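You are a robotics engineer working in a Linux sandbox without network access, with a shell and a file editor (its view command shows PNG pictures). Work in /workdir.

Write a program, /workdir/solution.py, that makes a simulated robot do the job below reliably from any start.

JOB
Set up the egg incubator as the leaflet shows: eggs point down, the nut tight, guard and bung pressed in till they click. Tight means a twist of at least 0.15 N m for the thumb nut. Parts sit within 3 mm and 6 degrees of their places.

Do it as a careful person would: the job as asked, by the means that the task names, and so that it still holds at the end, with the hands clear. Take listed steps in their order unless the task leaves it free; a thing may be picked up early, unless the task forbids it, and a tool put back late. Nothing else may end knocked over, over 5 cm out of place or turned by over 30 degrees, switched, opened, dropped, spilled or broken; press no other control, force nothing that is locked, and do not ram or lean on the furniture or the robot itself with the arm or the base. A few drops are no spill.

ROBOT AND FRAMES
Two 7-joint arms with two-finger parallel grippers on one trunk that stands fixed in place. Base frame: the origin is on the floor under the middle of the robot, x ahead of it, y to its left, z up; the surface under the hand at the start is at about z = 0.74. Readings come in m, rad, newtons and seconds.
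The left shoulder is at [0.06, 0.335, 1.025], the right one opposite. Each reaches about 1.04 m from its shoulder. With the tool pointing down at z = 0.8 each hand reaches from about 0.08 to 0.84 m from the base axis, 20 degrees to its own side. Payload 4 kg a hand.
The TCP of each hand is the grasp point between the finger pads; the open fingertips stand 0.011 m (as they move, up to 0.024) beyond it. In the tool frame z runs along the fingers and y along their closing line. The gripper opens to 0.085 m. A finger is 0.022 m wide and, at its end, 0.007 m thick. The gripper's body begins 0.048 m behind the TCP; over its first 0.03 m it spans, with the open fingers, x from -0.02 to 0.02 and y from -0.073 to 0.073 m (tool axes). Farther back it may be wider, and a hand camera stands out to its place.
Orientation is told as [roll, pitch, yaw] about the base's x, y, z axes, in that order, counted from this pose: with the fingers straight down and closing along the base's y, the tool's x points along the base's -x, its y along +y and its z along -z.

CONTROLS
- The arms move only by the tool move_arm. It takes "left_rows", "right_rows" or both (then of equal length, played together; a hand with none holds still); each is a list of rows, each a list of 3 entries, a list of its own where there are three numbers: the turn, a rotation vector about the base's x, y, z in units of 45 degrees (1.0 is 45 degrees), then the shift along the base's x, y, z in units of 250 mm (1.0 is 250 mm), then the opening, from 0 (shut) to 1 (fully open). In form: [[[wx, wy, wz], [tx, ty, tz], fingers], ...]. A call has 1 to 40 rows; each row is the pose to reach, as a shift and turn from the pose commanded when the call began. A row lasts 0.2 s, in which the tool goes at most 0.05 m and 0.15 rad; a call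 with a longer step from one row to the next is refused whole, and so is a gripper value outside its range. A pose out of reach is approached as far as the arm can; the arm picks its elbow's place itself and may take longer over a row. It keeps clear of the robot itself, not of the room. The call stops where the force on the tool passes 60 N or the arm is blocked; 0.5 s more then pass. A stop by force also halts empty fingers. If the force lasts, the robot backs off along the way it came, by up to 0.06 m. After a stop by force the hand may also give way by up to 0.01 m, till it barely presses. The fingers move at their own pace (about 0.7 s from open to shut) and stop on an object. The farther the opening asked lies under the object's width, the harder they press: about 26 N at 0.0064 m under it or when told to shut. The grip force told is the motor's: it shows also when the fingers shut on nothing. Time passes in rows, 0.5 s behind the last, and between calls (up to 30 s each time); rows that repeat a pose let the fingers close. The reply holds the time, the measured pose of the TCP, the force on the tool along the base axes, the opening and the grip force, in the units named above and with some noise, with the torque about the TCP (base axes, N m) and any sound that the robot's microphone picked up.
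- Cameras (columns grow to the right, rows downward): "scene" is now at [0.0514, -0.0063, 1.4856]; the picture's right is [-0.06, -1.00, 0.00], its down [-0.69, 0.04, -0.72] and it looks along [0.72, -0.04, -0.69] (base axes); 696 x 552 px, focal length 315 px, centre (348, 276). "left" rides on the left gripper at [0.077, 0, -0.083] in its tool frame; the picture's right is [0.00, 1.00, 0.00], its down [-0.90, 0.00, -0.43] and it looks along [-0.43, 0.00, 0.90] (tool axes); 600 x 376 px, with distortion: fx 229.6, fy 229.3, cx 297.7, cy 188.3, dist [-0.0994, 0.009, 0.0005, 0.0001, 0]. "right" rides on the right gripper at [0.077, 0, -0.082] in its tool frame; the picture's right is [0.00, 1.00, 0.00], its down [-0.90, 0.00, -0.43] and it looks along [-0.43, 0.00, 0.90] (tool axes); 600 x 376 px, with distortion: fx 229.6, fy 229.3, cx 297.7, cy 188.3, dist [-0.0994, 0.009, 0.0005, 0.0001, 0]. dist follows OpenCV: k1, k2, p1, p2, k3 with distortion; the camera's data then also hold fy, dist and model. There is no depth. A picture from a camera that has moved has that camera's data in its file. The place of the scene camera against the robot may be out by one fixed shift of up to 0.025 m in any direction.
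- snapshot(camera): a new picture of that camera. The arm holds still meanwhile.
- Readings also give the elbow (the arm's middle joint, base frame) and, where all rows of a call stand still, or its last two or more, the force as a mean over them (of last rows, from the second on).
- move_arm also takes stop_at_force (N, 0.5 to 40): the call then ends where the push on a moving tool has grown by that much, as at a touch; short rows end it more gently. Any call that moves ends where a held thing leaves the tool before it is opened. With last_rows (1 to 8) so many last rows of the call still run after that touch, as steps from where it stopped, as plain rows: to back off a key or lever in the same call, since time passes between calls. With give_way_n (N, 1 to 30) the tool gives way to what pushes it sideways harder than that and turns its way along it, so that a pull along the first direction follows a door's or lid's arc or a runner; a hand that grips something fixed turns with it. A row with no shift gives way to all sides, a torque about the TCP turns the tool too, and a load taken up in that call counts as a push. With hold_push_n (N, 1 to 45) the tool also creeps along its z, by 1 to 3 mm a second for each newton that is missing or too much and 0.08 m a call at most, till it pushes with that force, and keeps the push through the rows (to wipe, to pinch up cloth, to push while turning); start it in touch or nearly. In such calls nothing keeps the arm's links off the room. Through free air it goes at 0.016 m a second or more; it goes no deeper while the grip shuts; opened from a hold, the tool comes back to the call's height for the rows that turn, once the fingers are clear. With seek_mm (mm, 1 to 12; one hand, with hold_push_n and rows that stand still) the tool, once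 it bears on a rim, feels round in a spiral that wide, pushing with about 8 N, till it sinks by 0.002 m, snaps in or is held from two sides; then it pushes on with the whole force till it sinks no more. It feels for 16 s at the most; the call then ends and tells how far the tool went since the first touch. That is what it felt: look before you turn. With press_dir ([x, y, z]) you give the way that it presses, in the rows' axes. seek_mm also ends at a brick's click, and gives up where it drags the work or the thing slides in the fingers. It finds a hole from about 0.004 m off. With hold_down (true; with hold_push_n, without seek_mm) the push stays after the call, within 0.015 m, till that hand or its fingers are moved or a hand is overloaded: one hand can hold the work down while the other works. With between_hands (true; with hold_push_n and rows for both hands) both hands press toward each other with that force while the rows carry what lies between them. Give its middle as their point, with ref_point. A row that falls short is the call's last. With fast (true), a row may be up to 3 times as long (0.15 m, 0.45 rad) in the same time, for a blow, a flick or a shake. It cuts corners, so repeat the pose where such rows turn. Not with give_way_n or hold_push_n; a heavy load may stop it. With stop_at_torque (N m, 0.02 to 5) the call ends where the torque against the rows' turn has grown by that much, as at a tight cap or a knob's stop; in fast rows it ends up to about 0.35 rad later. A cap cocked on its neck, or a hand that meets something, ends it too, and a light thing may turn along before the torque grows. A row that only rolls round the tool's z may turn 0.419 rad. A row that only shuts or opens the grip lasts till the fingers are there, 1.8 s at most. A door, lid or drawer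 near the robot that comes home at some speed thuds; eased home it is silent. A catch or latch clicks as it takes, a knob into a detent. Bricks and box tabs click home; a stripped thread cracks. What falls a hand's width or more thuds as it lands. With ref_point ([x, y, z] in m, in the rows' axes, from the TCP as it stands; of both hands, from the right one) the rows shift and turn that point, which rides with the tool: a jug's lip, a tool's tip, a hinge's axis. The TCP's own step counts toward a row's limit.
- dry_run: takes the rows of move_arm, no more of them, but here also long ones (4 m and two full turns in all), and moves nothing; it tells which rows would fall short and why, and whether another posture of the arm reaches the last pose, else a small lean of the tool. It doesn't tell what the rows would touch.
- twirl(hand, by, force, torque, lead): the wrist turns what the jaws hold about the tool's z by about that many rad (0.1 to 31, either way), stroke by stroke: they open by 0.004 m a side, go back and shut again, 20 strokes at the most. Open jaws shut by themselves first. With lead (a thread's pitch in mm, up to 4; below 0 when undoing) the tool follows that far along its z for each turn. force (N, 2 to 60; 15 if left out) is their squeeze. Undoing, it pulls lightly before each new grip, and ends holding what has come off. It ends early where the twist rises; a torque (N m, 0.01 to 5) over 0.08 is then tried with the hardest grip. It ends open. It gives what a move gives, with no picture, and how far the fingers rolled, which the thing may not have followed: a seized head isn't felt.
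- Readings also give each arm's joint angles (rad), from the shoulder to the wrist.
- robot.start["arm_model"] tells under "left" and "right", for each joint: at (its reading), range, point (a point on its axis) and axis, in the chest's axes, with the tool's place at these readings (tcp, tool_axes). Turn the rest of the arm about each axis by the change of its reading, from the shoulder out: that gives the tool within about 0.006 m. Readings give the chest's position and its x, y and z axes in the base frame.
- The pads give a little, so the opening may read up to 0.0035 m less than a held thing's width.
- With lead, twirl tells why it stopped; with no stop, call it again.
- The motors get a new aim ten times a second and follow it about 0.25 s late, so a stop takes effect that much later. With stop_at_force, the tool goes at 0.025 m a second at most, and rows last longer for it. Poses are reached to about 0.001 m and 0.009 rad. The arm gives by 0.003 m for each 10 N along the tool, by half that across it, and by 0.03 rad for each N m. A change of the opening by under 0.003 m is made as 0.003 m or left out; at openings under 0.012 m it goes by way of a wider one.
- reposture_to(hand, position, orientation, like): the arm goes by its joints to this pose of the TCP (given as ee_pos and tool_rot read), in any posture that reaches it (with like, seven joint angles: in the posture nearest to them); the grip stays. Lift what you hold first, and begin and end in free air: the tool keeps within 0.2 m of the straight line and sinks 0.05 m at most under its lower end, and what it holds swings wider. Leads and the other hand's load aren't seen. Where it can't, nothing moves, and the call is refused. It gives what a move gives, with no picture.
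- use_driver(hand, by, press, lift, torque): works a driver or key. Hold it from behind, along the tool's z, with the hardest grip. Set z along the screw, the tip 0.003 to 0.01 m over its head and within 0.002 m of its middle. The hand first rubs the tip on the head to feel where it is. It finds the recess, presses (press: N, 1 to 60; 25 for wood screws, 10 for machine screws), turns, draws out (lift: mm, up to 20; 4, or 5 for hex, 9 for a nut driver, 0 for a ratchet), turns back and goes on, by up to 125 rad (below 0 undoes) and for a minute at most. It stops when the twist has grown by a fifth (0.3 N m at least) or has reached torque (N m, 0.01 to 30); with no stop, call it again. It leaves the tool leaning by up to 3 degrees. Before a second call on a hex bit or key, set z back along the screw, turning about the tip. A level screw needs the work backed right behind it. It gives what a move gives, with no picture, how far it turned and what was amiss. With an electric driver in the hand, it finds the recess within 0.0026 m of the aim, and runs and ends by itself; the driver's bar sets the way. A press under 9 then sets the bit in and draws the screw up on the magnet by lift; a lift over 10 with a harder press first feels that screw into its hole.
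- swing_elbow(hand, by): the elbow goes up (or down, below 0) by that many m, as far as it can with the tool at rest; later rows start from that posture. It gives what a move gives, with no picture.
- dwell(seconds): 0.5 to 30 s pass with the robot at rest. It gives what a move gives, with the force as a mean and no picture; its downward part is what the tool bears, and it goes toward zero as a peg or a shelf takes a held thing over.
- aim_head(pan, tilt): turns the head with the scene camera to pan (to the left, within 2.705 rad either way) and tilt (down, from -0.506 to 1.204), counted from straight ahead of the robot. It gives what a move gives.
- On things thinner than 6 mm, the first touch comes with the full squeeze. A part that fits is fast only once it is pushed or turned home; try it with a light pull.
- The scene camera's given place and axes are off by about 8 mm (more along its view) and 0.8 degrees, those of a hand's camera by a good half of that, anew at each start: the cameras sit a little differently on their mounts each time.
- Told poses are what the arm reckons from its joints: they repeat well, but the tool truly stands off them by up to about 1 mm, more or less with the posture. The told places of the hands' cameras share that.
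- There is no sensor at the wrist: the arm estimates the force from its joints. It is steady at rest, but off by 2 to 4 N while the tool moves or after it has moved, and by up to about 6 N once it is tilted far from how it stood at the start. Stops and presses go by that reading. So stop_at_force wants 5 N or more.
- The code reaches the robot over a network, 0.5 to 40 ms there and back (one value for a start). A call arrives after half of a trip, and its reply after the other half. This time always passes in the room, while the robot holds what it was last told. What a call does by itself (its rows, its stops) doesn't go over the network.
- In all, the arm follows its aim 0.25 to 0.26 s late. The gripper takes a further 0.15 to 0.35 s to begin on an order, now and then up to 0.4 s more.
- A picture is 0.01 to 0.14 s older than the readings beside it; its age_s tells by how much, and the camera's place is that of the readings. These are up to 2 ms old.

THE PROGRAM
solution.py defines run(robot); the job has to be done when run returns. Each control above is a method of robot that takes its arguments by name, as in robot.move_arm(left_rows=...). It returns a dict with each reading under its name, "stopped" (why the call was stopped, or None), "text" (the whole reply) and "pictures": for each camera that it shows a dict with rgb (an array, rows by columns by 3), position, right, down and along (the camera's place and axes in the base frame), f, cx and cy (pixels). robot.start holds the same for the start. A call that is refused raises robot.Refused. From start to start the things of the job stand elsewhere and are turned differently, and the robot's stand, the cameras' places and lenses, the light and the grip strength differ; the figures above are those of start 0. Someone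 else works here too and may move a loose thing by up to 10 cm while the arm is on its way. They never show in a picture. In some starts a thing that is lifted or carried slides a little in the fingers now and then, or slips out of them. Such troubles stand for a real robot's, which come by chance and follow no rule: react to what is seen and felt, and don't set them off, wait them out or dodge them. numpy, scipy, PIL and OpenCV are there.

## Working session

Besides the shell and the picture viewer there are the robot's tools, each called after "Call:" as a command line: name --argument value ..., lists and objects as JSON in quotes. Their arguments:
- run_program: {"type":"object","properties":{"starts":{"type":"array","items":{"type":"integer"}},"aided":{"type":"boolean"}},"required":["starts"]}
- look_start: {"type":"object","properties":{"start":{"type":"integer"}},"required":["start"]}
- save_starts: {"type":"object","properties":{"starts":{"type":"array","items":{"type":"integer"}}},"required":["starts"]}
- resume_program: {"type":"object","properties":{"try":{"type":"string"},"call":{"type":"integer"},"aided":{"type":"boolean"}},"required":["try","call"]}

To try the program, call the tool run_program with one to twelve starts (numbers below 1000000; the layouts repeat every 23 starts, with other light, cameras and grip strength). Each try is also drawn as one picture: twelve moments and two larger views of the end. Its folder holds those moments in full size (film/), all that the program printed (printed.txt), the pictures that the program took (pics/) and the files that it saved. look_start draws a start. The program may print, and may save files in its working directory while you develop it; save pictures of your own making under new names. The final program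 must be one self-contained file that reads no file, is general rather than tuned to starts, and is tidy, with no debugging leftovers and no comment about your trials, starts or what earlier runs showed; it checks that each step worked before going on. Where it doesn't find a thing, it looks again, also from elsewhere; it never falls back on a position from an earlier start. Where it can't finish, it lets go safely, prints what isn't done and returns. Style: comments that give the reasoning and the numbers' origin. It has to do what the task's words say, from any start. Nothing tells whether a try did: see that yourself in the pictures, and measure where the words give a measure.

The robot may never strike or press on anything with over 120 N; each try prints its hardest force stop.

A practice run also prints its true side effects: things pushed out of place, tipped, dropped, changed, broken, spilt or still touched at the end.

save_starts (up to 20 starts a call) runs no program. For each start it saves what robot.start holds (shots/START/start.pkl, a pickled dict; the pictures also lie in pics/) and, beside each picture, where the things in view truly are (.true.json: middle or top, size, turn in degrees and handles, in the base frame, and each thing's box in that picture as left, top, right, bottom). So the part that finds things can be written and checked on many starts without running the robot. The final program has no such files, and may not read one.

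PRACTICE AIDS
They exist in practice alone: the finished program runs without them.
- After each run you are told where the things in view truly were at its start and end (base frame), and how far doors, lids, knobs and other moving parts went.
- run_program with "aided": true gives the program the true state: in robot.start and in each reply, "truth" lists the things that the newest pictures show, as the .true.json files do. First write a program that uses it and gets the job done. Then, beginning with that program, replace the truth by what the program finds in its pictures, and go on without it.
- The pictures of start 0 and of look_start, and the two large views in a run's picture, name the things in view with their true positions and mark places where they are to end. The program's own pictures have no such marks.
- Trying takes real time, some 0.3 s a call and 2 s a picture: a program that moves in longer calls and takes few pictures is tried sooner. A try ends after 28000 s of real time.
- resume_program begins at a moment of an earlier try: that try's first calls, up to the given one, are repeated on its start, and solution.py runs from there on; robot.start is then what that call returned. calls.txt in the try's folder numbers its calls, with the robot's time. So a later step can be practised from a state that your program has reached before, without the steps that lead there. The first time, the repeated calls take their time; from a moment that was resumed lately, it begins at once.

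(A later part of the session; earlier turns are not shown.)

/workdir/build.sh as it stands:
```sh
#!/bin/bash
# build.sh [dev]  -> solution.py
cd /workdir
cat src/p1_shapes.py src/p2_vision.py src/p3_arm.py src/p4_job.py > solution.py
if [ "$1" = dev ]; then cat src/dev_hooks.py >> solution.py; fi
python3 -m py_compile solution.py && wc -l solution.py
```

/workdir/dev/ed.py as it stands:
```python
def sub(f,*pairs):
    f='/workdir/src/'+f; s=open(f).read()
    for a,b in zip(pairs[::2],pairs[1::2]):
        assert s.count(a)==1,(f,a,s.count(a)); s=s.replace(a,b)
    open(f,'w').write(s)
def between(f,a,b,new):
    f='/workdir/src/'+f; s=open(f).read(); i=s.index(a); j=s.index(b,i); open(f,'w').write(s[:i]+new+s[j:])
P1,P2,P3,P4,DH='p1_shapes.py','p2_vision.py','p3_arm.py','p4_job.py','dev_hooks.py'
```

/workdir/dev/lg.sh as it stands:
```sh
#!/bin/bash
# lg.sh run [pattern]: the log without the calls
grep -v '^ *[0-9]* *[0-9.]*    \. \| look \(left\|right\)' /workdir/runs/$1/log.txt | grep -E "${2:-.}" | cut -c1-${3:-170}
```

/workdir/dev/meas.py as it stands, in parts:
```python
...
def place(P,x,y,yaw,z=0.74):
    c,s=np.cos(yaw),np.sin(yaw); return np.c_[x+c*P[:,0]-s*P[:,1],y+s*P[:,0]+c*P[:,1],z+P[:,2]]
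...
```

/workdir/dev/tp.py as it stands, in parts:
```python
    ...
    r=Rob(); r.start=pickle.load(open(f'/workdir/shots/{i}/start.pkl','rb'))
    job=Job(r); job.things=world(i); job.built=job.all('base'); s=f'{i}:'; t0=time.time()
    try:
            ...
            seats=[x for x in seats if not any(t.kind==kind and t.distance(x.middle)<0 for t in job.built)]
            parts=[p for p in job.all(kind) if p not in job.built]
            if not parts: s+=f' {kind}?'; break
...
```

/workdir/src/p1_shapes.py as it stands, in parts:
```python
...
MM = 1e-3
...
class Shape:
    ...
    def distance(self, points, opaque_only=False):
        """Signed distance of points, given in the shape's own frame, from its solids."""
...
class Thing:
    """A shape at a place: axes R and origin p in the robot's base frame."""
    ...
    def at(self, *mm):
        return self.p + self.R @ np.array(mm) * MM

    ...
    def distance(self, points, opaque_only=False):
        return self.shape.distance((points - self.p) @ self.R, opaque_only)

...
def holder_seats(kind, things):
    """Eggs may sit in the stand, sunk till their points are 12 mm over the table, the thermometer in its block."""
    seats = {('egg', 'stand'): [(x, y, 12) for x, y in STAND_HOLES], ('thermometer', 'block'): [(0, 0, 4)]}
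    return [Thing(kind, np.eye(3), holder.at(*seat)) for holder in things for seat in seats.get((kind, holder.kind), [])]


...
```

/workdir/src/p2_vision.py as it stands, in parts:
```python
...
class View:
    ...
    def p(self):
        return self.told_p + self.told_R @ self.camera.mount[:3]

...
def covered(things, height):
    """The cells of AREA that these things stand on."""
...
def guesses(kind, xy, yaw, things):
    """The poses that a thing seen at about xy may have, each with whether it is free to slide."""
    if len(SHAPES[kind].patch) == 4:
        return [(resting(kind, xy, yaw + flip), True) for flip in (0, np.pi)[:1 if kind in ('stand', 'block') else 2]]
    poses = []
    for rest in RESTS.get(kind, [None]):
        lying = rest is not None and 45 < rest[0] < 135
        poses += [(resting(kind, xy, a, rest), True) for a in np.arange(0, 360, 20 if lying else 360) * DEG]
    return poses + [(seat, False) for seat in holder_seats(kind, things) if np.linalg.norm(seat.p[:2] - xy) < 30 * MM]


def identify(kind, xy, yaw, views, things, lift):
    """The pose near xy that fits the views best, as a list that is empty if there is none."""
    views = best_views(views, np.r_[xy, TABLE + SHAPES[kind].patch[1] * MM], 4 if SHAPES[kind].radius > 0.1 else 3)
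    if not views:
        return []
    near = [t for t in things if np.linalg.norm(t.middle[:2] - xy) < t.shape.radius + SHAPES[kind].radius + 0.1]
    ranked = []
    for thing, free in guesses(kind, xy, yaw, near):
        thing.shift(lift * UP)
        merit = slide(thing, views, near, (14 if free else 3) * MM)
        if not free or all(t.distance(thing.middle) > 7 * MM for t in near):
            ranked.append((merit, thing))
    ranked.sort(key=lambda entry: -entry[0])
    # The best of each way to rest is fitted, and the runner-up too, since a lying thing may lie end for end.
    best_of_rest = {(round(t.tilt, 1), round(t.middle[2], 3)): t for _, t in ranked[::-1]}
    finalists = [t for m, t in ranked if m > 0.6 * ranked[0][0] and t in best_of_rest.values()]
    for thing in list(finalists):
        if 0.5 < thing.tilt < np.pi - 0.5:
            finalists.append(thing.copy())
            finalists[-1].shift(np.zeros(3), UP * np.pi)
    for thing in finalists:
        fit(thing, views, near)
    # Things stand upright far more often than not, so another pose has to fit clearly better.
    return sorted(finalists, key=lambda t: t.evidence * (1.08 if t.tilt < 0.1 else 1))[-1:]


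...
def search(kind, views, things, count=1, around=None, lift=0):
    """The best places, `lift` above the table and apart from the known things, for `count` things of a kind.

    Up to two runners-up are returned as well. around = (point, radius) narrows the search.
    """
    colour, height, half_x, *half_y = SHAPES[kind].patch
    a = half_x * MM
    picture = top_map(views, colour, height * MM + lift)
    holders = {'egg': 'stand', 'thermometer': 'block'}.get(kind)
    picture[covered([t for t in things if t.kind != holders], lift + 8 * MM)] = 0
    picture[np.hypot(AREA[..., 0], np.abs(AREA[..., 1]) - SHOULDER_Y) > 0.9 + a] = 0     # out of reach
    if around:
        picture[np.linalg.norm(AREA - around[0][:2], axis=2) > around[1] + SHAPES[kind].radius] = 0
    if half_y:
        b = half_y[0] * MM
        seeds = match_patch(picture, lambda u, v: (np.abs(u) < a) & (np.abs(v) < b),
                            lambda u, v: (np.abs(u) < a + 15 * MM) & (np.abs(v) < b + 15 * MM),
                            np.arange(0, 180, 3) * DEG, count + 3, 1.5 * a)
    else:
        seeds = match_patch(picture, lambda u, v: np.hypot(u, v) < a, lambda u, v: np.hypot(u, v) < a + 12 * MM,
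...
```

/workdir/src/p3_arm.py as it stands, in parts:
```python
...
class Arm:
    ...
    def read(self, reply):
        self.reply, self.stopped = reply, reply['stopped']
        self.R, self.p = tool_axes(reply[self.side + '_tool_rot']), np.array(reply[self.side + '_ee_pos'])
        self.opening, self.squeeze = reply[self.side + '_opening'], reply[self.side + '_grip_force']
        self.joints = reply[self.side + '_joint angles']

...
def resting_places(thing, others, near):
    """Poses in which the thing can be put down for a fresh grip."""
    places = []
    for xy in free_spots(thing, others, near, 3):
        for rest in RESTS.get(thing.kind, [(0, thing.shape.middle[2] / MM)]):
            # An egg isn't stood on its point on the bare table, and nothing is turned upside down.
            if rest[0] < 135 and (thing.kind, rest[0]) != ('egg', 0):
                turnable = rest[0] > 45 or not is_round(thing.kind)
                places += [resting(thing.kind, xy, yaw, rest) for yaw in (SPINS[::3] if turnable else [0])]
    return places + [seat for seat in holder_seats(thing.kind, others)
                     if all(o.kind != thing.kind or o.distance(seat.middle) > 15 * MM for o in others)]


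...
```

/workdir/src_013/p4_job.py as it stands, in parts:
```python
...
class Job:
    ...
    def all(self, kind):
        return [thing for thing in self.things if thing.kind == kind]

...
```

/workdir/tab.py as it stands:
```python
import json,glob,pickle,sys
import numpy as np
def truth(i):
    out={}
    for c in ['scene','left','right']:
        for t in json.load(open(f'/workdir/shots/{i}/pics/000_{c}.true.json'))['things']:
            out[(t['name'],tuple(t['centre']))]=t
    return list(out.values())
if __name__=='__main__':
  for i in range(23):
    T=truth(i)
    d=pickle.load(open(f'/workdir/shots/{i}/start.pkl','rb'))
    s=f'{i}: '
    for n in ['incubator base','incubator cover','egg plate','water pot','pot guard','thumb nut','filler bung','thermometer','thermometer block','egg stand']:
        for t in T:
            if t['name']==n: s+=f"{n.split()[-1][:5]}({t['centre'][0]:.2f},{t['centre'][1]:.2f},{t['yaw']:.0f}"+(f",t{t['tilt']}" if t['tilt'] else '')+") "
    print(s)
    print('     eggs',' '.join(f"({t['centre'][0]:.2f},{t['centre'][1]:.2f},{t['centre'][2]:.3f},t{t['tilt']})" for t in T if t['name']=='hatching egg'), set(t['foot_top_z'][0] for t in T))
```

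```bash
cd /workdir && python3 - <<'E'
exec(open('dev/ed.py').read())
sub(P2,"""    return poses + [(seat, False) for seat in holder_seats(kind, things) if np.linalg.norm(seat.p[:2] - xy) < 30 * MM]""",
"""    return poses + [(seat, False) for seat in holder_seats(kind, things) if np.linalg.norm(seat.p[:2] - xy) < 30 * MM]""",
"""    picture[covered([t for t in things if t.kind != holders], lift + 8 * MM)] = 0
""","""    picture[covered([t for t in things if t.kind != holders], lift + 8 * MM)] = 0
    picture[covered([t for t in things if t.kind == kind], lift + height * MM)] = 0
""",
"""    ranked.sort(key=lambda entry: -entry[0])
""","""    ranked.sort(key=lambda entry: -entry[0])
""")
sub(P1,'''    """Eggs may sit in the stand, sunk till their points are 12 mm over the table, the thermometer in its block."""
''','''    """The free places in the egg stand, where an egg's point is 12 mm over the table, or in the thermometer's block."""
''',
"""    return [Thing(kind, np.eye(3), holder.at(*seat)) for holder in things for seat in seats.get((kind, holder.kind), [])]
""","""    places = [Thing(kind, np.eye(3), holder.at(*seat)) for holder in things
              for seat in seats.get((kind, holder.kind), [])]
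    return [place for place in places if all(t.kind != kind or t.distance(place.middle) > 10 * MM for t in things)]
""")
sub(P3,"""    return places + [seat for seat in holder_seats(thing.kind, others)
                     if all(o.kind != thing.kind or o.distance(seat.middle) > 15 * MM for o in others)]
""","""    return places + holder_seats(thing.kind, others)
""")
E
sed -i "s/job.built=job.all('base')/job.built=job.unbuilt('base')/; s/parts=\[p for p in job.all(kind) if p not in job.built\]/parts=job.unbuilt(kind)/" dev/tp.py; ./build.sh dev; (python3 dev/tp.py 0 0 1 2 3 4 5 6 7 8 9 10 11 > /tmp/t1 &  python3 dev/tp.py 0 12 13 14 15 16 17 18 19 20 21 22 > /tmp/t2; wait; cat /tmp/t1 /tmp/t2)
```

```text
1854 solution.py
0: potL1 guaL1[0] plaR0 nutR1/7[r] eggR2 eggR3 eggR5/7 eggR6/15 eggR6/15 eggR10/7 covL0 bunL1[0] theR11/82>t90 theL7/-45 18s
1: potL2/-7 guaL1[0] plaR1/-7 nutL0[l] eggR2 eggL3 eggR5/7 eggR5 eggR6/7 eggL8/15 covL0 bunL2/-15[0] theR12/-90>t90 theR7/-38 17s
2: potR1 guaR1/7[0] plaR0 nutR1/-7[r] eggR2 eggR3 eggR5/7 eggR5 eggR6/7 eggR8/-15 covL2/15 bunL2/15[0] theR14/90>t90 theL7/-38 14s
3: potL2 guaR1[0] plaR0 nutR0[r] eggR2 eggR3/7 eggR6/7 eggR6/15 eggR7/15 eggR9/15 covL1 bunL1/7[0] theR11/90>t90 theL7/-52 13s
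4: potL1 guaR1[0] plaR0 nutR1[r] eggR2 eggR2 eggR5 eggR5/7 eggR6/15 eggR8/15 covL0 bunL2/7[0] theR11/82>t90 theL6/-38 18s
5: potL1/-7 guaL1[0] plaR1/-7 nutL1[r] eggR2 eggR3 eggR5/7 eggR5 eggR6/7 eggR8/7 covL0 bunL1/7[0] theR14/90>t90 theL7/-45 28s
6: potL1/-7 guaL1[0] plaR1 nutL0[r] eggR2 eggR2 eggR5/7 eggR5/7 eggR6/15 eggL7/15 covL0 bunL1[0] theR11/-90>t90 theR7/-38 16s
7: potL1 guaL1[0] plaR1/-7 nutR1[r] eggR2 eggR2 eggR5/7 eggR5/7 eggR6/15 eggR8/15 covL0/7 bunR3[0] theR12/-90>t90 theR8/-45 17s
8: potR1/7 guaL2/15[0] plaR0/-7 nutR0[r] eggR7/-45 eggR12/-52 eggR4 eggR5 eggR5 eggR8/-22 covL1 bunR1/7[0] theR12/98>t90 theR8/-45 21s
9: potR2/15 guaR2/15[16] plaR0 nutR0[r] eggR15/90>t79 eggR7/30 eggR2 eggR5/7 eggR6/15 eggR6/15 eggR9/7 covL3/22 bunR2/15[24] theR7/-38 13s
10: potR1 guaR1[0] plaR0 nutL1/7[r] eggR2 eggR2 eggR4 eggR5 eggR6/7 eggR7/7 covL0 bunL2/15[0] theR7/-45 5s
11: potL2/7 guaL1[0] plaR0/-7 nutL0[r] eggR2 eggR3/7 eggR5 eggR6 eggR7/15 eggR8/15 covL0/-7 bunL2/15[0] theR13/90>t90 theR8/-52 12s
12: potR1 guaR1/7[0] plaR0 nutR1/7[r] eggR2 eggR3 eggR5/7 eggR6/15 eggR7/15 eggR9/22 covL2/-7 bunL1[0] theR11/90>t90 theR7/-38 14s
13: potR1 guaR3/15[0] plaR2/-7 nutR1[r] eggR2 eggR2 eggR4 eggR5/7 eggR7/15 eggR8/15 covL1/-7 bunR1[0] theL7/-38 13s
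14: potL1 guaL1[0] plaR0 nutR2/7[r] eggR2 eggR3 eggR5/7 eggR5 eggR6/15 eggL8/22 covL0 bunL1/-7[0] theR13/90>t90 theL7/-45 20s
15: potR3/15 guaR1[0] plaR0 nutL1/7[r] eggR3/7 eggR2 eggR5 eggR5/7 eggR6/7 eggR8/15 covL1/22 bunR1/7[8] theR15/120>t90 theR7/-45 11s
16: potR2/-7 guaL2/7[0] plaR0/-7 nutL1[r] eggR2 eggR2 eggR5 eggR6/7 eggR6/-7 eggR7/15 covL1 bunR4[0] theR11/75>t90 theL7/-38 15s
17: potL2/15 guaR2/-7[8] plaL2/-15 nutL0[l] eggL3 eggR2 eggR4 eggR5 eggR6/7 eggR8/15 covL1/-7 bunL2/15[8] theR2/7 10s
18: potR2/-7 guaR1/7[0] plaR1/-7 nutR1/15[r] eggR2 eggR2 eggR5/7 eggR5/7 eggR6/-7 eggR8/15 covL1/7 bunL2/7[0] theR18/-135>t90 theL9/-45 19s
19: potL2/-7 guaL2/-7[8] plaR0/-7 nutR0[r] eggR2 eggR2 eggR5/7 eggR5/-7 eggL6/15 eggR9/15 covL1/-7 bunL1/7[8] theR12/82>t90 theL6/-45 21s
20: potL1/7 guaR1/-7[0] plaR0 nutL1/15[r] eggR2 eggR2 eggR4 eggR5/7 eggR6 eggR8/15 covL0/7 bunL1/-7[0] theR8/-52 18s
21: potR1 guaL1[0] plaR0/-7 nutL1/7[r] eggR2 eggR2 eggR5/7 eggR6/15 eggR6 eggR8/15 covL0 bunL3/15[0] theR7/-52 20s
22: potL1 guaL1[0] plaR0 nutR1/-7[r] eggR3 eggR3/7 eggR5/7 eggR5/7 eggR6/15 eggR8/15 covL1/7 bunR3/7[0] theR8/-52 11s
```

Call:
run_program --starts '[1,9,17,3,4,5,6,7,10,11,12,13]' --aided true

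```text
start 1: the program ran to its end; ended at 840 s after 377 calls; force stops 0; side effects: none; picture: runs/014_start1/film.png
truly, at the start (base frame, m): incubator base middle [0.512, 0.098, 0.772], turned -3.0 degrees; water pot middle [0.339, 0.226, 0.758], turned -90.0 degrees; egg plate middle [0.392, -0.298, 0.757], turned -21.0 degrees; hatching egg middle [0.771, 0.066, 0.768], turned -138.0 degrees; hatching egg middle [0.709, -0.365, 0.768], turned 75.0 degrees; hatching egg middle [0.71, -0.082, 0.768], turned 156.0 degrees; hatching egg middle [0.792, -0.353, 0.768], turned 29.0 degrees; hatching egg middle [0.53, -0.036, 0.768], turned 109.0 degrees; hatching egg middle [0.479, -0.111, 0.768], turned 14.0 degrees; incubator cover middle [0.626, 0.46, 0.784], turned -34.0 degrees; thermometer middle [0.6, -0.056, 0.755], turned 127.0 degrees; pot guard middle [0.63, 0.251, 0.752], turned 136.0 degrees; thumb nut middle [0.7, 0.172, 0.751], turned -146.0 degrees; filler bung middle [0.47, 0.226, 0.75], turned 153.0 degrees; egg stand middle [0.71, -0.225, 0.755], turned -90.0 degrees; thermometer block middle [0.64, -0.375, 0.755], turned -90.0 degrees
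truly, at the end (base frame, m): incubator base middle [0.512, 0.098, 0.772], turned -3.0 degrees; water pot middle [0.412, 0.102, 0.78], turned -62.0 degrees; egg plate middle [0.543, 0.096, 0.799], turned -3.0 degrees; hatching egg middle [0.482, 0.131, 0.798], turned -161.0 degrees; hatching egg middle [0.479, 0.067, 0.798], turned 31.0 degrees; hatching egg middle [0.603, 0.062, 0.798], turned 63.0 degrees; hatching egg middle [0.606, 0.126, 0.798], turned 87.0 degrees; hatching egg middle [0.541, 0.065, 0.798], turned 106.0 degrees; hatching egg middle [0.544, 0.128, 0.798], turned 87.0 degrees; incubator cover middle [0.511, 0.097, 0.826], turned -3.0 degrees; thermometer middle [0.606, 0.093, 0.839], turned -32.0 degrees; pot guard middle [0.412, 0.102, 0.804], turned -101.0 degrees; thumb nut middle [0.573, 0.095, 0.799], turned 90.0 degrees; filler bung middle [0.411, 0.101, 0.854], turned 148.0 degrees
Setback: the cover slipped out of the fingers.
done sim 836 cpu 119 real 2024

start 9: the simulator could not run this start; take another

start 17: the program ran to its end; ended at 895 s after 358 calls; force stops 0; side effects: none; picture: runs/014_start17/film.png
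truly, at the start (base frame, m): incubator base middle [0.639, 0.009, 0.772], turned 113.0 degrees; water pot middle [0.507, 0.26, 0.758], turned -18.0 degrees; egg plate middle [0.447, -0.276, 0.757], turned -71.0 degrees; hatching egg middle [0.742, -0.398, 0.768], turned -14.0 degrees; hatching egg middle [0.799, -0.314, 0.768], turned -78.0 degrees; hatching egg middle [0.628, -0.507, 0.768], turned -119.0 degrees; hatching egg middle [0.441, -0.061, 0.768], turned 148.0 degrees; hatching egg middle [0.543, -0.441, 0.768], turned -30.0 degrees; hatching egg middle [0.735, -0.465, 0.768], turned 86.0 degrees; incubator cover middle [0.57, 0.443, 0.784], turned -21.0 degrees; thermometer middle [0.6, -0.364, 0.769], turned -98.0 degrees; pot guard middle [0.336, 0.02, 0.752], turned -148.0 degrees; thumb nut middle [0.637, 0.209, 0.751], turned 68.0 degrees; filler bung middle [0.807, 0.236, 0.75], turned 98.0 degrees; thermometer block middle [0.599, -0.365, 0.755], turned -98.0 degrees; egg stand middle [0.71, -0.275, 0.755], turned -90.0 degrees
truly, at the end (base frame, m): incubator base middle [0.639, 0.009, 0.772], turned 113.0 degrees; water pot middle [0.678, -0.082, 0.78], turned -146.0 degrees; egg plate middle [0.627, 0.037, 0.799], turned 113.0 degrees; hatching egg middle [0.632, 0.107, 0.798], turned 143.0 degrees; hatching egg middle [0.68, -0.007, 0.798], turned -98.0 degrees; hatching egg middle [0.597, 0.025, 0.798], turned 39.0 degrees; hatching egg middle [0.656, 0.05, 0.798], turned -112.0 degrees; hatching egg middle [0.622, -0.032, 0.798], turned 24.0 degrees; hatching egg middle [0.573, 0.082, 0.798], turned -25.0 degrees; incubator cover middle [0.639, 0.009, 0.826], turned 113.0 degrees; thermometer middle [0.601, 0.096, 0.839], turned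 -103.0 degrees; pot guard middle [0.678, -0.082, 0.804], turned 10.0 degrees; thumb nut middle [0.615, 0.065, 0.799], turned 63.0 degrees; filler bung middle [0.678, -0.083, 0.854], turned 75.0 degrees; thermometer block middle [0.599, -0.365, 0.755], turned -98.0 degrees
done sim 890 cpu 113 real 1963

start 3: the simulator could not run this start; take another

start 4: the program ran to its end; ended at 784 s after 328 calls; force stops 0; side effects: none; picture: runs/014_start4/film.png
truly, at the start (base frame, m): incubator base middle [0.585, -0.054, 0.772], turned -91.0 degrees; water pot middle [0.418, 0.023, 0.758], turned -34.0 degrees; egg plate middle [0.561, -0.329, 0.757], turned -86.0 degrees; hatching egg middle [0.809, -0.315, 0.768], turned 69.0 degrees; hatching egg middle [0.439, -0.203, 0.768], turned -23.0 degrees; hatching egg middle [0.743, -0.119, 0.768], turned -31.0 degrees; hatching egg middle [0.67, -0.544, 0.768], turned -38.0 degrees; hatching egg middle [0.545, -0.483, 0.768], turned 66.0 degrees; hatching egg middle [0.793, -0.466, 0.768], turned 22.0 degrees; incubator cover middle [0.519, 0.331, 0.784], turned 102.0 degrees; thermometer middle [0.505, -0.564, 0.755], turned 100.0 degrees; pot guard middle [0.379, -0.063, 0.752], turned -51.0 degrees; thumb nut middle [0.454, -0.08, 0.751], turned -174.0 degrees; filler bung middle [0.761, 0.109, 0.75], turned 172.0 degrees; thermometer block middle [0.64, -0.475, 0.755], turned -90.0 degrees; egg stand middle [0.71, -0.325, 0.755], turned -90.0 degrees
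truly, at the end (base frame, m): incubator base middle [0.585, -0.054, 0.772], turned -91.0 degrees; water pot middle [0.587, 0.046, 0.78], turned -170.0 degrees; egg plate middle [0.585, -0.084, 0.799], turned -90.0 degrees; hatching egg middle [0.617, -0.022, 0.798], turned 162.0 degrees; hatching egg middle [0.553, -0.021, 0.798], turned 96.0 degrees; hatching egg middle [0.616, -0.146, 0.798], turned -106.0 degrees; hatching egg middle [0.617, -0.084, 0.798], turned 66.0 degrees; hatching egg middle [0.553, -0.083, 0.798], turned 175.0 degrees; hatching egg middle [0.552, -0.145, 0.798], turned 97.0 degrees; incubator cover middle [0.586, -0.055, 0.826], turned -91.0 degrees; thermometer middle [0.584, -0.15, 0.839], turned -151.0 degrees; pot guard middle [0.587, 0.046, 0.804], turned 84.0 degrees; thumb nut middle [0.584, -0.115, 0.799], turned 91.0 degrees; filler bung middle [0.587, 0.045, 0.854], turned 80.0 degrees; thermometer block middle [0.64, -0.475, 0.755], turned -90.0 degrees
done sim 780 cpu 116 real 1957

start 5: the program ran to its end; ended at 1066 s after 467 calls; force stops 0; side effects: none; picture: runs/014_start5/film.png
truly, at the start (base frame, m): incubator base middle [0.585, 0.05, 0.772], turned -90.0 degrees; water pot middle [0.397, 0.227, 0.758], turned 77.0 degrees; egg plate middle [0.419, -0.299, 0.757], turned -82.0 degrees; hatching egg middle [0.789, -0.335, 0.768], turned -101.0 degrees; hatching egg middle [0.745, -0.232, 0.78], turned -91.0 degrees; hatching egg middle [0.632, -0.273, 0.768], turned -76.0 degrees; hatching egg middle [0.731, -0.059, 0.768], turned 45.0 degrees; hatching egg middle [0.436, -0.108, 0.768], turned -145.0 degrees; hatching egg middle [0.63, -0.135, 0.768], turned 159.0 degrees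; incubator cover middle [0.565, 0.45, 0.784], turned 34.0 degrees; thermometer middle [0.828, -0.264, 0.755], turned -77.0 degrees; pot guard middle [0.61, 0.259, 0.752], turned -176.0 degrees; thumb nut middle [0.459, 0.128, 0.751], turned -121.0 degrees; filler bung middle [0.773, 0.169, 0.75], turned -161.0 degrees; egg stand middle [0.713, -0.232, 0.755], turned -91.0 degrees
truly, at the end (base frame, m): incubator base middle [0.585, 0.05, 0.772], turned -90.0 degrees; water pot middle [0.585, 0.149, 0.78], turned -177.0 degrees; egg plate middle [0.584, 0.02, 0.799], turned -90.0 degrees; hatching egg middle [0.616, -0.042, 0.798], turned -146.0 degrees; hatching egg middle [0.617, 0.082, 0.798], turned -4.0 degrees; hatching egg middle [0.552, -0.042, 0.798], turned 0.0 degrees; hatching egg middle [0.616, 0.02, 0.798], turned 45.0 degrees; hatching egg middle [0.553, 0.02, 0.798], turned 30.0 degrees; hatching egg middle [0.553, 0.082, 0.798], turned -67.0 degrees; incubator cover middle [0.585, 0.049, 0.826], turned -90.0 degrees; thermometer middle [0.585, -0.047, 0.839], turned -165.0 degrees; pot guard middle [0.585, 0.149, 0.804], turned 168.0 degrees; thumb nut middle [0.585, -0.011, 0.799], turned -107.0 degrees; filler bung middle [0.585, 0.149, 0.854], turned 109.0 degrees
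Setback: the pot slipped out of the fingers.
Setback: the egg slipped out of the fingers.
Setback: the egg slipped out of the fingers.
Setback: the egg slipped out of the fingers.
done sim 1058 cpu 149 real 2154

start 6: the program ran to its end; ended at 851 s after 370 calls; force stops 0; side effects: none; picture: runs/014_start6/film.png
truly, at the start (base frame, m): incubator base middle [0.54, 0.008, 0.772], turned -89.0 degrees; water pot middle [0.354, 0.115, 0.758], turned 156.0 degrees; egg plate middle [0.387, -0.279, 0.757], turned 171.0 degrees; hatching egg middle [0.752, 0.021, 0.768], turned 51.0 degrees; hatching egg middle [0.546, -0.443, 0.768], turned 19.0 degrees; hatching egg middle [0.641, -0.486, 0.768], turned 94.0 degrees; hatching egg middle [0.727, -0.152, 0.768], turned 85.0 degrees; hatching egg middle [0.82, -0.351, 0.768], turned 131.0 degrees; hatching egg middle [0.731, -0.056, 0.768], turned 123.0 degrees; incubator cover middle [0.532, 0.401, 0.784], turned -57.0 degrees; thermometer middle [0.599, -0.292, 0.755], turned -168.0 degrees; pot guard middle [0.683, 0.15, 0.752], turned -101.0 degrees; thumb nut middle [0.669, 0.212, 0.751], turned 170.0 degrees; filler bung middle [0.726, 0.247, 0.75], turned -42.0 degrees; egg stand middle [0.71, -0.275, 0.755], turned -90.0 degrees
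truly, at the end (base frame, m): incubator base middle [0.54, 0.008, 0.772], turned -89.0 degrees; water pot middle [0.538, 0.107, 0.78], turned -82.0 degrees; egg plate middle [0.541, -0.022, 0.799], turned -89.0 degrees; hatching egg middle [0.572, 0.041, 0.798], turned -39.0 degrees; hatching egg middle [0.509, -0.022, 0.798], turned 124.0 degrees; hatching egg middle [0.573, -0.021, 0.798], turned -160.0 degrees; hatching egg middle [0.508, 0.04, 0.798], turned 85.0 degrees; hatching egg middle [0.574, -0.083, 0.798], turned -92.0 degrees; hatching egg middle [0.51, -0.085, 0.798], turned 154.0 degrees; incubator cover middle [0.54, 0.007, 0.826], turned -89.0 degrees; thermometer middle [0.541, -0.088, 0.839], turned -151.0 degrees; pot guard middle [0.538, 0.107, 0.804], turned -85.0 degrees; thumb nut middle [0.541, -0.053, 0.799], turned -26.0 degrees; filler bung middle [0.538, 0.107, 0.854], turned 78.0 degrees; thermometer block middle [0.64, -0.425, 0.755], turned -90.0 degrees
Setback: the cover is not where it was.
done sim 846 cpu 120 real 1995

start 7: the program ran to its end; ended at 814 s after 353 calls; force stops 0; side effects: none; picture: runs/014_start7/film.png
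truly, at the start (base frame, m): incubator base middle [0.585, -0.1, 0.772], turned -90.0 degrees; water pot middle [0.42, 0.15, 0.758], turned 19.0 degrees; egg plate middle [0.403, -0.117, 0.757], turned 93.0 degrees; hatching egg middle [0.822, -0.396, 0.768], turned 30.0 degrees; hatching egg middle [0.761, -0.202, 0.768], turned 42.0 degrees; hatching egg middle [0.553, -0.419, 0.768], turned -143.0 degrees; hatching egg middle [0.767, -0.034, 0.768], turned 31.0 degrees; hatching egg middle [0.757, -0.482, 0.768], turned 31.0 degrees; hatching egg middle [0.563, -0.286, 0.768], turned -49.0 degrees; incubator cover middle [0.634, 0.345, 0.784], turned -11.0 degrees; thermometer middle [0.509, -0.529, 0.755], turned -170.0 degrees; pot guard middle [0.662, 0.148, 0.752], turned -122.0 degrees; thumb nut middle [0.578, 0.078, 0.751], turned -109.0 degrees; filler bung middle [0.735, -0.104, 0.75], turned 9.0 degrees; egg stand middle [0.697, -0.362, 0.755], turned -95.0 degrees; thermometer block middle [0.64, -0.525, 0.755], turned -90.0 degrees
truly, at the end (base frame, m): incubator base middle [0.585, -0.1, 0.772], turned -90.0 degrees; water pot middle [0.585, 0.0, 0.78], turned 63.0 degrees; egg plate middle [0.585, -0.13, 0.799], turned -90.0 degrees; hatching egg middle [0.553, -0.192, 0.798], turned 75.0 degrees; hatching egg middle [0.553, -0.068, 0.798], turned 117.0 degrees; hatching egg middle [0.617, -0.131, 0.798], turned -24.0 degrees; hatching egg middle [0.617, -0.069, 0.798], turned 91.0 degrees; hatching egg middle [0.617, -0.193, 0.798], turned 15.0 degrees; hatching egg middle [0.553, -0.13, 0.798], turned 27.0 degrees; incubator cover middle [0.586, -0.1, 0.826], turned -90.0 degrees; thermometer middle [0.585, -0.194, 0.839], turned 0.0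 degrees; pot guard middle [0.585, 0.0, 0.804], turned -107.0 degrees; thumb nut middle [0.585, -0.161, 0.799], turned 152.0 degrees; filler bung middle [0.586, 0.0, 0.854], turned 130.0 degrees; thermometer block middle [0.64, -0.525, 0.755], turned -90.0 degrees
done sim 810 cpu 122 real 1983

start 10: the program ran to its end; ended at 966 s after 432 calls; force stops 0; side effects: none; picture: runs/014_start10/film.png
truly, at the start (base frame, m): incubator base middle [0.509, -0.101, 0.772], turned 168.0 degrees; water pot middle [0.474, 0.064, 0.758], turned -134.0 degrees; egg plate middle [0.473, -0.562, 0.757], turned -99.0 degrees; hatching egg middle [0.549, -0.269, 0.768], turned -65.0 degrees; hatching egg middle [0.661, -0.299, 0.768], turned 29.0 degrees; hatching egg middle [0.45, -0.379, 0.768], turned -153.0 degrees; hatching egg middle [0.772, -0.328, 0.768], turned -151.0 degrees; hatching egg middle [0.746, -0.191, 0.768], turned -87.0 degrees; hatching egg middle [0.548, -0.356, 0.768], turned -14.0 degrees; incubator cover middle [0.591, 0.29, 0.784], turned 51.0 degrees; thermometer middle [0.874, -0.557, 0.755], turned -149.0 degrees; pot guard middle [0.59, 0.064, 0.752], turned -113.0 degrees; thumb nut middle [0.703, 0.017, 0.751], turned -132.0 degrees; filler bung middle [0.681, 0.105, 0.75], turned -170.0 degrees
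truly, at the end (base frame, m): incubator base middle [0.509, -0.102, 0.772], turned 168.0 degrees; water pot middle [0.607, -0.123, 0.78], turned 123.0 degrees; egg plate middle [0.48, -0.096, 0.799], turned 168.0 degrees; hatching egg middle [0.547, -0.077, 0.798], turned 14.0 degrees; hatching egg middle [0.487, -0.064, 0.798], turned -162.0 degrees; hatching egg middle [0.413, -0.114, 0.806], turned 155.0 degrees; hatching egg middle [0.534, -0.14, 0.798], turned -87.0 degrees; hatching egg middle [0.426, -0.052, 0.798], turned 6.0 degrees; hatching egg middle [0.474, -0.127, 0.798], turned -177.0 degrees; incubator cover middle [0.509, -0.102, 0.826], turned 168.0 degrees; thermometer middle [0.417, -0.082, 0.839], turned -147.0 degrees; pot guard middle [0.607, -0.123, 0.804], turned -93.0 degrees; thumb nut middle [0.449, -0.09, 0.799], turned -62.0 degrees; filler bung middle [0.607, -0.123, 0.854], turned 89.0 degrees; thermometer block middle [0.64, -0.575, 0.755], turned -90.0 degrees
Setback: the pot slipped out of the fingers.
Setback: the nut slipped out of the fingers.
Setback: the egg slipped out of the fingers.
Setback: the egg is not between the fingers.
Setback: the egg slipped out of the fingers.
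done sim 961 cpu 157 real 2069

start 11: the program ran to its end; ended at 782 s after 342 calls; force stops 0; side effects: none; picture: runs/014_start11/film.png
truly, at the start (base frame, m): incubator base middle [0.51, -0.037, 0.772], turned 5.0 degrees; water pot middle [0.714, 0.081, 0.758], turned 5.0 degrees; egg plate middle [0.437, -0.272, 0.757], turned 54.0 degrees; hatching egg middle [0.71, -0.415, 0.768], turned -159.0 degrees; hatching egg middle [0.791, -0.295, 0.768], turned 56.0 degrees; hatching egg middle [0.808, -0.374, 0.768], turned -172.0 degrees; hatching egg middle [0.629, -0.201, 0.768], turned 33.0 degrees; hatching egg middle [0.704, -0.04, 0.768], turned -92.0 degrees; hatching egg middle [0.615, -0.322, 0.768], turned -104.0 degrees; incubator cover middle [0.474, 0.409, 0.784], turned -113.0 degrees; thermometer middle [0.765, -0.104, 0.755], turned -50.0 degrees; pot guard middle [0.669, 0.164, 0.752], turned -104.0 degrees; thumb nut middle [0.518, 0.109, 0.751], turned -51.0 degrees; filler bung middle [0.775, 0.164, 0.75], turned -176.0 degrees; egg stand middle [0.71, -0.275, 0.755], turned -90.0 degrees; thermometer block middle [0.64, -0.425, 0.755], turned -90.0 degrees
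truly, at the end (base frame, m): incubator base middle [0.51, -0.037, 0.772], turned 5.0 degrees; water pot middle [0.411, -0.046, 0.78], turned -140.0 degrees; egg plate middle [0.54, -0.034, 0.799], turned 5.0 degrees; hatching egg middle [0.481, -0.071, 0.798], turned 161.0 degrees; hatching egg middle [0.599, 0.004, 0.798], turned 107.0 degrees; hatching egg middle [0.476, -0.007, 0.798], turned 163.0 degrees; hatching egg middle [0.605, -0.06, 0.798], turned 8.0 degrees; hatching egg middle [0.538, -0.002, 0.798], turned -163.0 degrees; hatching egg middle [0.543, -0.066, 0.798], turned -25.0 degrees; incubator cover middle [0.51, -0.037, 0.826], turned 5.0 degrees; thermometer middle [0.605, -0.028, 0.839], turned -144.0 degrees; pot guard middle [0.411, -0.046, 0.804], turned -128.0 degrees; thumb nut middle [0.571, -0.032, 0.799], turned -143.0 degrees; filler bung middle [0.41, -0.046, 0.854], turned 85.0 degrees; thermometer block middle [0.64, -0.425, 0.755], turned -90.0 degrees
done sim 778 cpu 119 real 1902

start 12: the simulator could not run this start; take another

start 13: the program ran to its end; ended at 805 s after 345 calls; force stops 0; side effects: none; picture: runs/014_start13/film.png
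truly, at the start (base frame, m): incubator base middle [0.508, -0.16, 0.772], turned 98.0 degrees; water pot middle [0.502, 0.038, 0.758], turned -26.0 degrees; egg plate middle [0.527, -0.432, 0.757], turned -83.0 degrees; hatching egg middle [0.734, -0.574, 0.768], turned -14.0 degrees; hatching egg middle [0.569, -0.58, 0.768], turned 109.0 degrees; hatching egg middle [0.803, -0.535, 0.768], turned 151.0 degrees; hatching egg middle [0.68, -0.289, 0.768], turned -95.0 degrees; hatching egg middle [0.81, -0.46, 0.768], turned 7.0 degrees; hatching egg middle [0.688, -0.228, 0.768], turned 179.0 degrees; incubator cover middle [0.579, 0.27, 0.784], turned 4.0 degrees; thermometer middle [0.769, -0.184, 0.755], turned 101.0 degrees; pot guard middle [0.711, 0.094, 0.752], turned 53.0 degrees; thumb nut middle [0.657, -0.013, 0.751], turned -167.0 degrees; filler bung middle [0.586, 0.057, 0.75], turned -135.0 degrees; egg stand middle [0.71, -0.425, 0.755], turned -90.0 degrees
truly, at the end (base frame, m): incubator base middle [0.507, -0.16, 0.772], turned 98.0 degrees; water pot middle [0.523, -0.259, 0.78], turned -2.0 degrees; egg plate middle [0.502, -0.13, 0.799], turned 99.0 degrees; hatching egg middle [0.525, -0.064, 0.798], turned 84.0 degrees; hatching egg middle [0.534, -0.125, 0.798], turned 117.0 degrees; hatching egg middle [0.48, -0.196, 0.798], turned -126.0 degrees; hatching egg middle [0.543, -0.187, 0.798], turned 94.0 degrees; hatching egg middle [0.461, -0.074, 0.798], turned -29.0 degrees; hatching egg middle [0.471, -0.135, 0.798], turned -67.0 degrees; incubator cover middle [0.507, -0.16, 0.826], turned 98.0 degrees; thermometer middle [0.493, -0.066, 0.839], turned -52.0 degrees; pot guard middle [0.523, -0.259, 0.804], turned -44.0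 degrees; thumb nut middle [0.498, -0.1, 0.799], turned 140.0 degrees; filler bung middle [0.521, -0.259, 0.854], turned 173.0 degrees; thermometer block middle [0.64, -0.575, 0.755], turned -90.0 degrees
done sim 800 cpu 120 real 1954
```

```bash
cd /workdir; dev/lg.sh 014_start10 'STEP|PLAN|PRINT|LOST|CLOSER|inspect|APPLIED|False' 190 | cut -c1-190 | sed -n 1,200p | grep -v 'STEP 1[23]' | head -70; grep -h 'left the tool' runs/014_*/log.txt | cut -c1-100,150-330; ls runs/014_start9 runs/014_start3; tail -3 runs/014_start9/log.txt | cut -c1-200
```

```text
   0    0.0 STEP 0 finding the parts cpu 0 real 0
  32   44.9 STEP 1 the pot cpu 110 real 1055
  32   44.9 PLAN pot (473.7,64.0,740.0) left cost 1.4 pitch 7 w 46 room 12 Seat (607.0,-122.5,762.0) t0 0.3s
  41   63.3 PRINT Setback: the pot slipped out of the fingers.
  48   79.1 PLAN pot (454.9,52.2,740.0) right cost 1.2 pitch 0 w 46 room 12 Seat (606.5,-122.4,762.0) t0 0.3s
  68  112.1 inspect pot:0.57(606.8,-122.2,762.4) t0.3 err(-0.1,-0.2,0.4) T0 off seat (-0.3,0.3,0.6) dyaw -0.0
  68  112.1 STEP 2 the guard cpu 114 real 1126
  68  112.1 PLAN guard (589.3,63.9,740.0) right cost 1.0 pitch 0 w 16 room 12 Seat (606.8,-122.2,792.4) t0 0.2s
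  89  140.7 inspect guard:0.73(608.2,-122.3,794.3) t0.3 err(0.2,-0.4,0.8) T0 off seat (1.0,-0.1,1.8) dyaw -0.0
  96  155.5 STEP 3 the egg plate cpu 115 real 1178
  96  155.5 PLAN plate (473.0,-562.1,740.0) right cost 0.2 pitch 0 w 16 room 12 Seat (480.1,-95.3,781.8) t0 0.3s
 116  188.3 inspect plate:0.82(480.6,-95.0,781.7) t0.2 err(0.6,-0.1,-0.3) T0 dy0.1 off seat (0.7,-0.1,0.1) dyaw 0.2
 116  188.3 STEP 4 the thumb nut cpu 117 real 1220
 116  188.3 PLAN nut (702.5,17.8,740.0) right cost 1.0 pitch 15 w 26 room 12 Seat (449.6,-88.4,787.6) t0 0.3s
 125  207.7 PRINT Setback: the nut slipped out of the fingers.
 131  217.2 PLAN nut (701.2,19.1,740.0) right cost 1.0 pitch 15 w 26 room 12 Seat (449.2,-88.4,787.6) t0 0.3s
 151  247.4 inspect nut:0.86(449.9,-88.7,794.4) t0.6 err(0.8,0.4,0.4) T0 off seat (-0.2,0.1,6.2) dyaw 0.0
 162  455.2 inspect nut:0.85(449.3,-89.3,787.8) t0.5 err(0.3,0.8,-0.2) T0 off seat (0.2,-0.4,-0.1) dyaw 0.0
 162  455.2 STEP 5 egg 1 cpu 121 real 1567
 162  455.2 PLAN egg (661.3,-298.8,740.0) right cost 2.3 pitch 0 w 43 room 12 Seat (487.2,-63.7,770.2) t0 2.5s
 183  497.1 inspect egg:0.93(486.9,-64.3,770.0) t0.1 err(-0.2,-0.3,-0.3) T0 off seat (-0.0,-0.8,-0.6) dyaw 0.0
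 183  497.1 STEP 6 egg 2 cpu 125 real 1608
 183  497.1 PLAN egg (548.8,-355.8,740.0) right cost 2.3 pitch 0 w 43 room 12 Seat (474.0,-126.3,770.7) t0 2.2s
 205  540.6 inspect egg:0.83(473.7,-127.1,769.9) t0.4 err(-0.1,-0.2,-0.4) T0 off seat (0.2,-0.3,-0.4) dyaw 0.0
 205  540.6 STEP 7 egg 3 cpu 129 real 1654
 205  540.6 PLAN egg (549.1,-268.5,740.0) right cost 4.5 pitch 0 w 43 room 12 Seat (547.4,-76.9,770.3) t0 1.8s
 226  578.8 inspect egg:0.84(548.0,-77.0,770.4) t0.7 err(0.6,-0.0,0.1) T0 off seat (-0.8,-0.0,-0.3) dyaw 0.1
 226  578.8 STEP 8 egg 4 cpu 133 real 1692
 226  578.8 PLAN egg (451.1,-378.5,740.0) right cost 4.8 pitch 0 w 43 room 12 Seat (427.0,-51.5,770.7) t0 1.0s
 235  595.4 PRINT Setback: the egg slipped out of the fingers.
 246  621.1 CLOSER egg:0.57(503.4,-255.2,755.0) t79.0 err(7.6,-2.9,-7.7) T180 -> egg:0.63(446.4,-252.9,743.4) t53.1 err(-4.7,-2.2,-8.0) T180
 246  621.1 PLAN egg (446.4,-252.9,743.4) right cost 10.0 pitch 22 w 43 room 12 Seat (427.0,-51.5,770.7) t0 1.7s
 252  632.1 refit [252] LOST egg:0.51(448.4,-251.1,743.4) t53.1 err(-2.6,-0.5,-8.0) T180 rate 0.27 moved 
 252  632.1 PRINT Setback: the egg is not between the fingers.
 261  651.8 CLOSER egg:0.50(439.0,-227.7,755.0) t79.0 err(-6.8,3.1,-7.7) T180 -> egg:0.84(469.8,-239.3,732.2) t3.5 err(0.1,0.6,-8.2) T180
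 261  651.8 PLAN egg (469.8,-239.3,732.2) right cost 4.7 pitch 0 w 43 room 12 Seat (427.0,-51.5,770.7) t0 1.6s
 271  674.4 load egg:0.00(426.8,-51.1,839.7) t0.3 err(0.6,-0.2,-7.6) T175 px 1.09 slip (0.3,-0.1,1.5) (0.2,0.0,-0.0) illus (0.3,0.0,-1.0) (0.4,1.2,-0.0) APPLIED egg:0.00(427.1,-51.1,841.1) t
 281  689.7 inspect egg:0.59(429.5,-52.4,771.7) t6.7 err(1.3,0.3,-6.8) T175 off seat (0.4,-0.1,1.0) dyaw -0.1
 281  689.7 PLAN egg (429.5,-52.4,771.7) right cost 6.1 pitch -7 w 43 room 12 Seat (412.8,-114.2,770.5) t0 1.0s
 301  721.2 inspect egg:0.59(414.2,-113.3,770.7) t3.2 err(-0.2,-0.1,-7.7) T178 off seat (0.1,-0.3,-0.1) dyaw -0.1
 301  721.2 STEP 9 egg 5 cpu 146 real 1833
 301  721.2 PLAN egg (746.3,-190.7,740.0) right cost 5.3 pitch 7 w 43 room 12 Seat (425.7,-51.1,770.7) t0 0.7s
 321  753.5 inspect egg:0.94(425.8,-51.7,770.9) t0.9 err(0.2,0.5,0.6) T1 off seat (0.5,-0.4,0.2) dyaw -0.0
 321  753.5 STEP 10 egg 6 cpu 148 real 1866
 321  753.5 PLAN egg (771.3,-327.1,740.0) right cost 10.2 pitch -15 w 43 room 12 Seat (534.1,-138.9,770.7) t0 0.3s
 331  775.5 PRINT Setback: the egg slipped out of the fingers.
 338  789.4 PLAN egg (773.0,-327.6,740.0) right cost 10.0 pitch -15 w 43 room 12 Seat (534.1,-138.9,770.7) t0 0.3s
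 358  822.3 inspect egg:0.73(535.1,-139.9,769.7) t2.2 err(0.3,0.8,-0.6) T0 off seat (-1.0,0.7,-0.8) dyaw -0.0
 358  822.3 STEP 11 the cover cpu 151 real 1925
 358  822.3 PLAN cover (590.6,289.9,740.0) left cost 0.8 pitch 0 w 12 room 12 Seat (509.0,-102.0,781.9) t0 0.0s
 370  847.2 load cover:0.00(509.4,-102.2,851.2) t0.3 err(0.2,-0.2,5.2) T0 dy-0.0 px 3.64 slip (0.0,-0.1,-4.8) (-0.3,0.2,0.2) illus (0.1,-0.0,-0.0) (0.2,0.2,0.0) APPLIED cover:0.00(509.6,-102
 372  850.3 load cover:0.00(509.4,-101.4,805.1) t0.3 err(0.6,-0.3,2.1) T0 dy0.3 px 1.78 slip (0.0,0.0,-2.4) (-0.1,-0.0,-0.0) illus (0.1,-0.0,-0.0) (0.2,0.2,0.0) APPLIED cover:0.00(509.4,-101
 380  860.5 inspect cover:0.58(510.5,-103.1,781.9) t0.2 err(0.4,0.0,-0.1) T0 dy0.2 off seat (0.7,-0.7,-0.2) dyaw 0.1
 380  860.5 PLAN bung (680.7,105.6,740.0) left cost 1.6 pitch 15 w 27 room 12 Seat (608.4,-123.5,843.9) t0 0.3s
 400  890.5 inspect bung:0.72(607.2,-123.3,852.3) t0.3 err(0.2,-0.3,0.3) T3 off seat (-0.0,0.3,8.7) dyaw -0.0
 408  911.7 PLAN thermometer (886.5,-576.2,755.0) right cost 8.2 pitch -52 w 30 room 12 Seat (416.2,-83.9,816.6) t0 0.3s
 431  961.4 inspect thermometer:0.66(416.7,-81.7,816.3) t0.1 err(-0.3,0.3,0.8) T0 off seat (0.3,0.9,-0.6) dyaw 0.5
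 431  961.4 PRINT done sim 961 cpu 157 real 2069
 263  630.1    . move_ l 16  (582.8,323.0,976.3) (-0.4,0.0,158.0) F (2.5,1.4,0.9) op 5.2 0.0 q (0.0, hand): the held thing left the tool; the commanded pose is now the measured one ['heard: thud']
  40   59.2    . move_ l 6  (474.9,65.8,850.2) (0.1,7.9,60.0) F (0.1,0.5,-0.8) op 40.0 0.0 q   stopptool; the commanded pose is now the measured one 
 124  204.1    . move_ r 6  (699.4,16.1,843.0) (0.0,15.1,-149.8) F (-0.7,0.1,-0.8) op 19.2 0.1 q   s the tool; the commanded pose is now the measured one 
 235  595.4    . move_ r 14  (411.3,-224.8,884.5) (0.1,0.3,106.3) F (0.4,-1.0,0.8) op 38.7 0.0 q (0.ight hand): the held thing left the tool; the commanded pose is now the measured one ['heard: thud']
 330  772.3    . move_ r 6  (771.3,-333.0,861.3) (0.1,-14.9,74.7) F (-1.3,0.3,-0.8) op 38.7 0.0 q   t the tool; the commanded pose is now the measured one 
  61  111.6    . move_ l 6  (399.0,226.2,849.7) (0.3,-7.5,164.6) F (-0.1,1.0,-0.5) op 39.4 0.1 q   sthe tool; the commanded pose is now the measured one 
 179  500.9    . move_ r 6  (436.6,-107.6,860.4) (-0.1,0.2,-150.0) F (0.2,2.4,-0.8) op 38.6 0.1 q   t the tool; the commanded pose is now the measured one 
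 294  716.4    . move_ r 9  (566.6,-80.7,889.2) (0.7,0.0,-142.9) F (-0.2,1.2,-0.2) op 38.6 0.1 q (0.ght hand): the held thing left the tool; the commanded pose is now the measured one 
 308  742.8    . move_ r 6  (588.9,-122.7,844.6) (0.2,3.6,-89.0) F (0.7,0.7,-0.1) op 38.6 0.0 q   stthe tool; the commanded pose is now the measured one 
  48   89.5    . move_ r 18  (485.8,-1.8,871.5) (-0.4,14.9,-69.6) F (0.3,0.1,0.5) op 39.6 0.0 q (-0.ght hand): the held thing left the tool; the commanded pose is now the measured one 
runs/014_start3:
dev.pkl
log.txt
pics
printed.txt
solution.py

runs/014_start9:
dev.pkl
log.txt
pics
printed.txt
solution.py
  50   91.5    . move_ r 3  (485.9,-1.7,899.9) (-0.3,14.9,-69.6) F (1.1,-0.6,0.5) op 53.3 0.1 q    
  51   93.8    . move_ r 9  (484.1,1.9,940.8) (-0.1,-0.1,-31.9) F (-0.7,-0.4,1.3) op 85.3 0.1 q (0.1,1.0,-1.3,1.3,0.9,1.5,1.3)   
  52   93.8 look right
```

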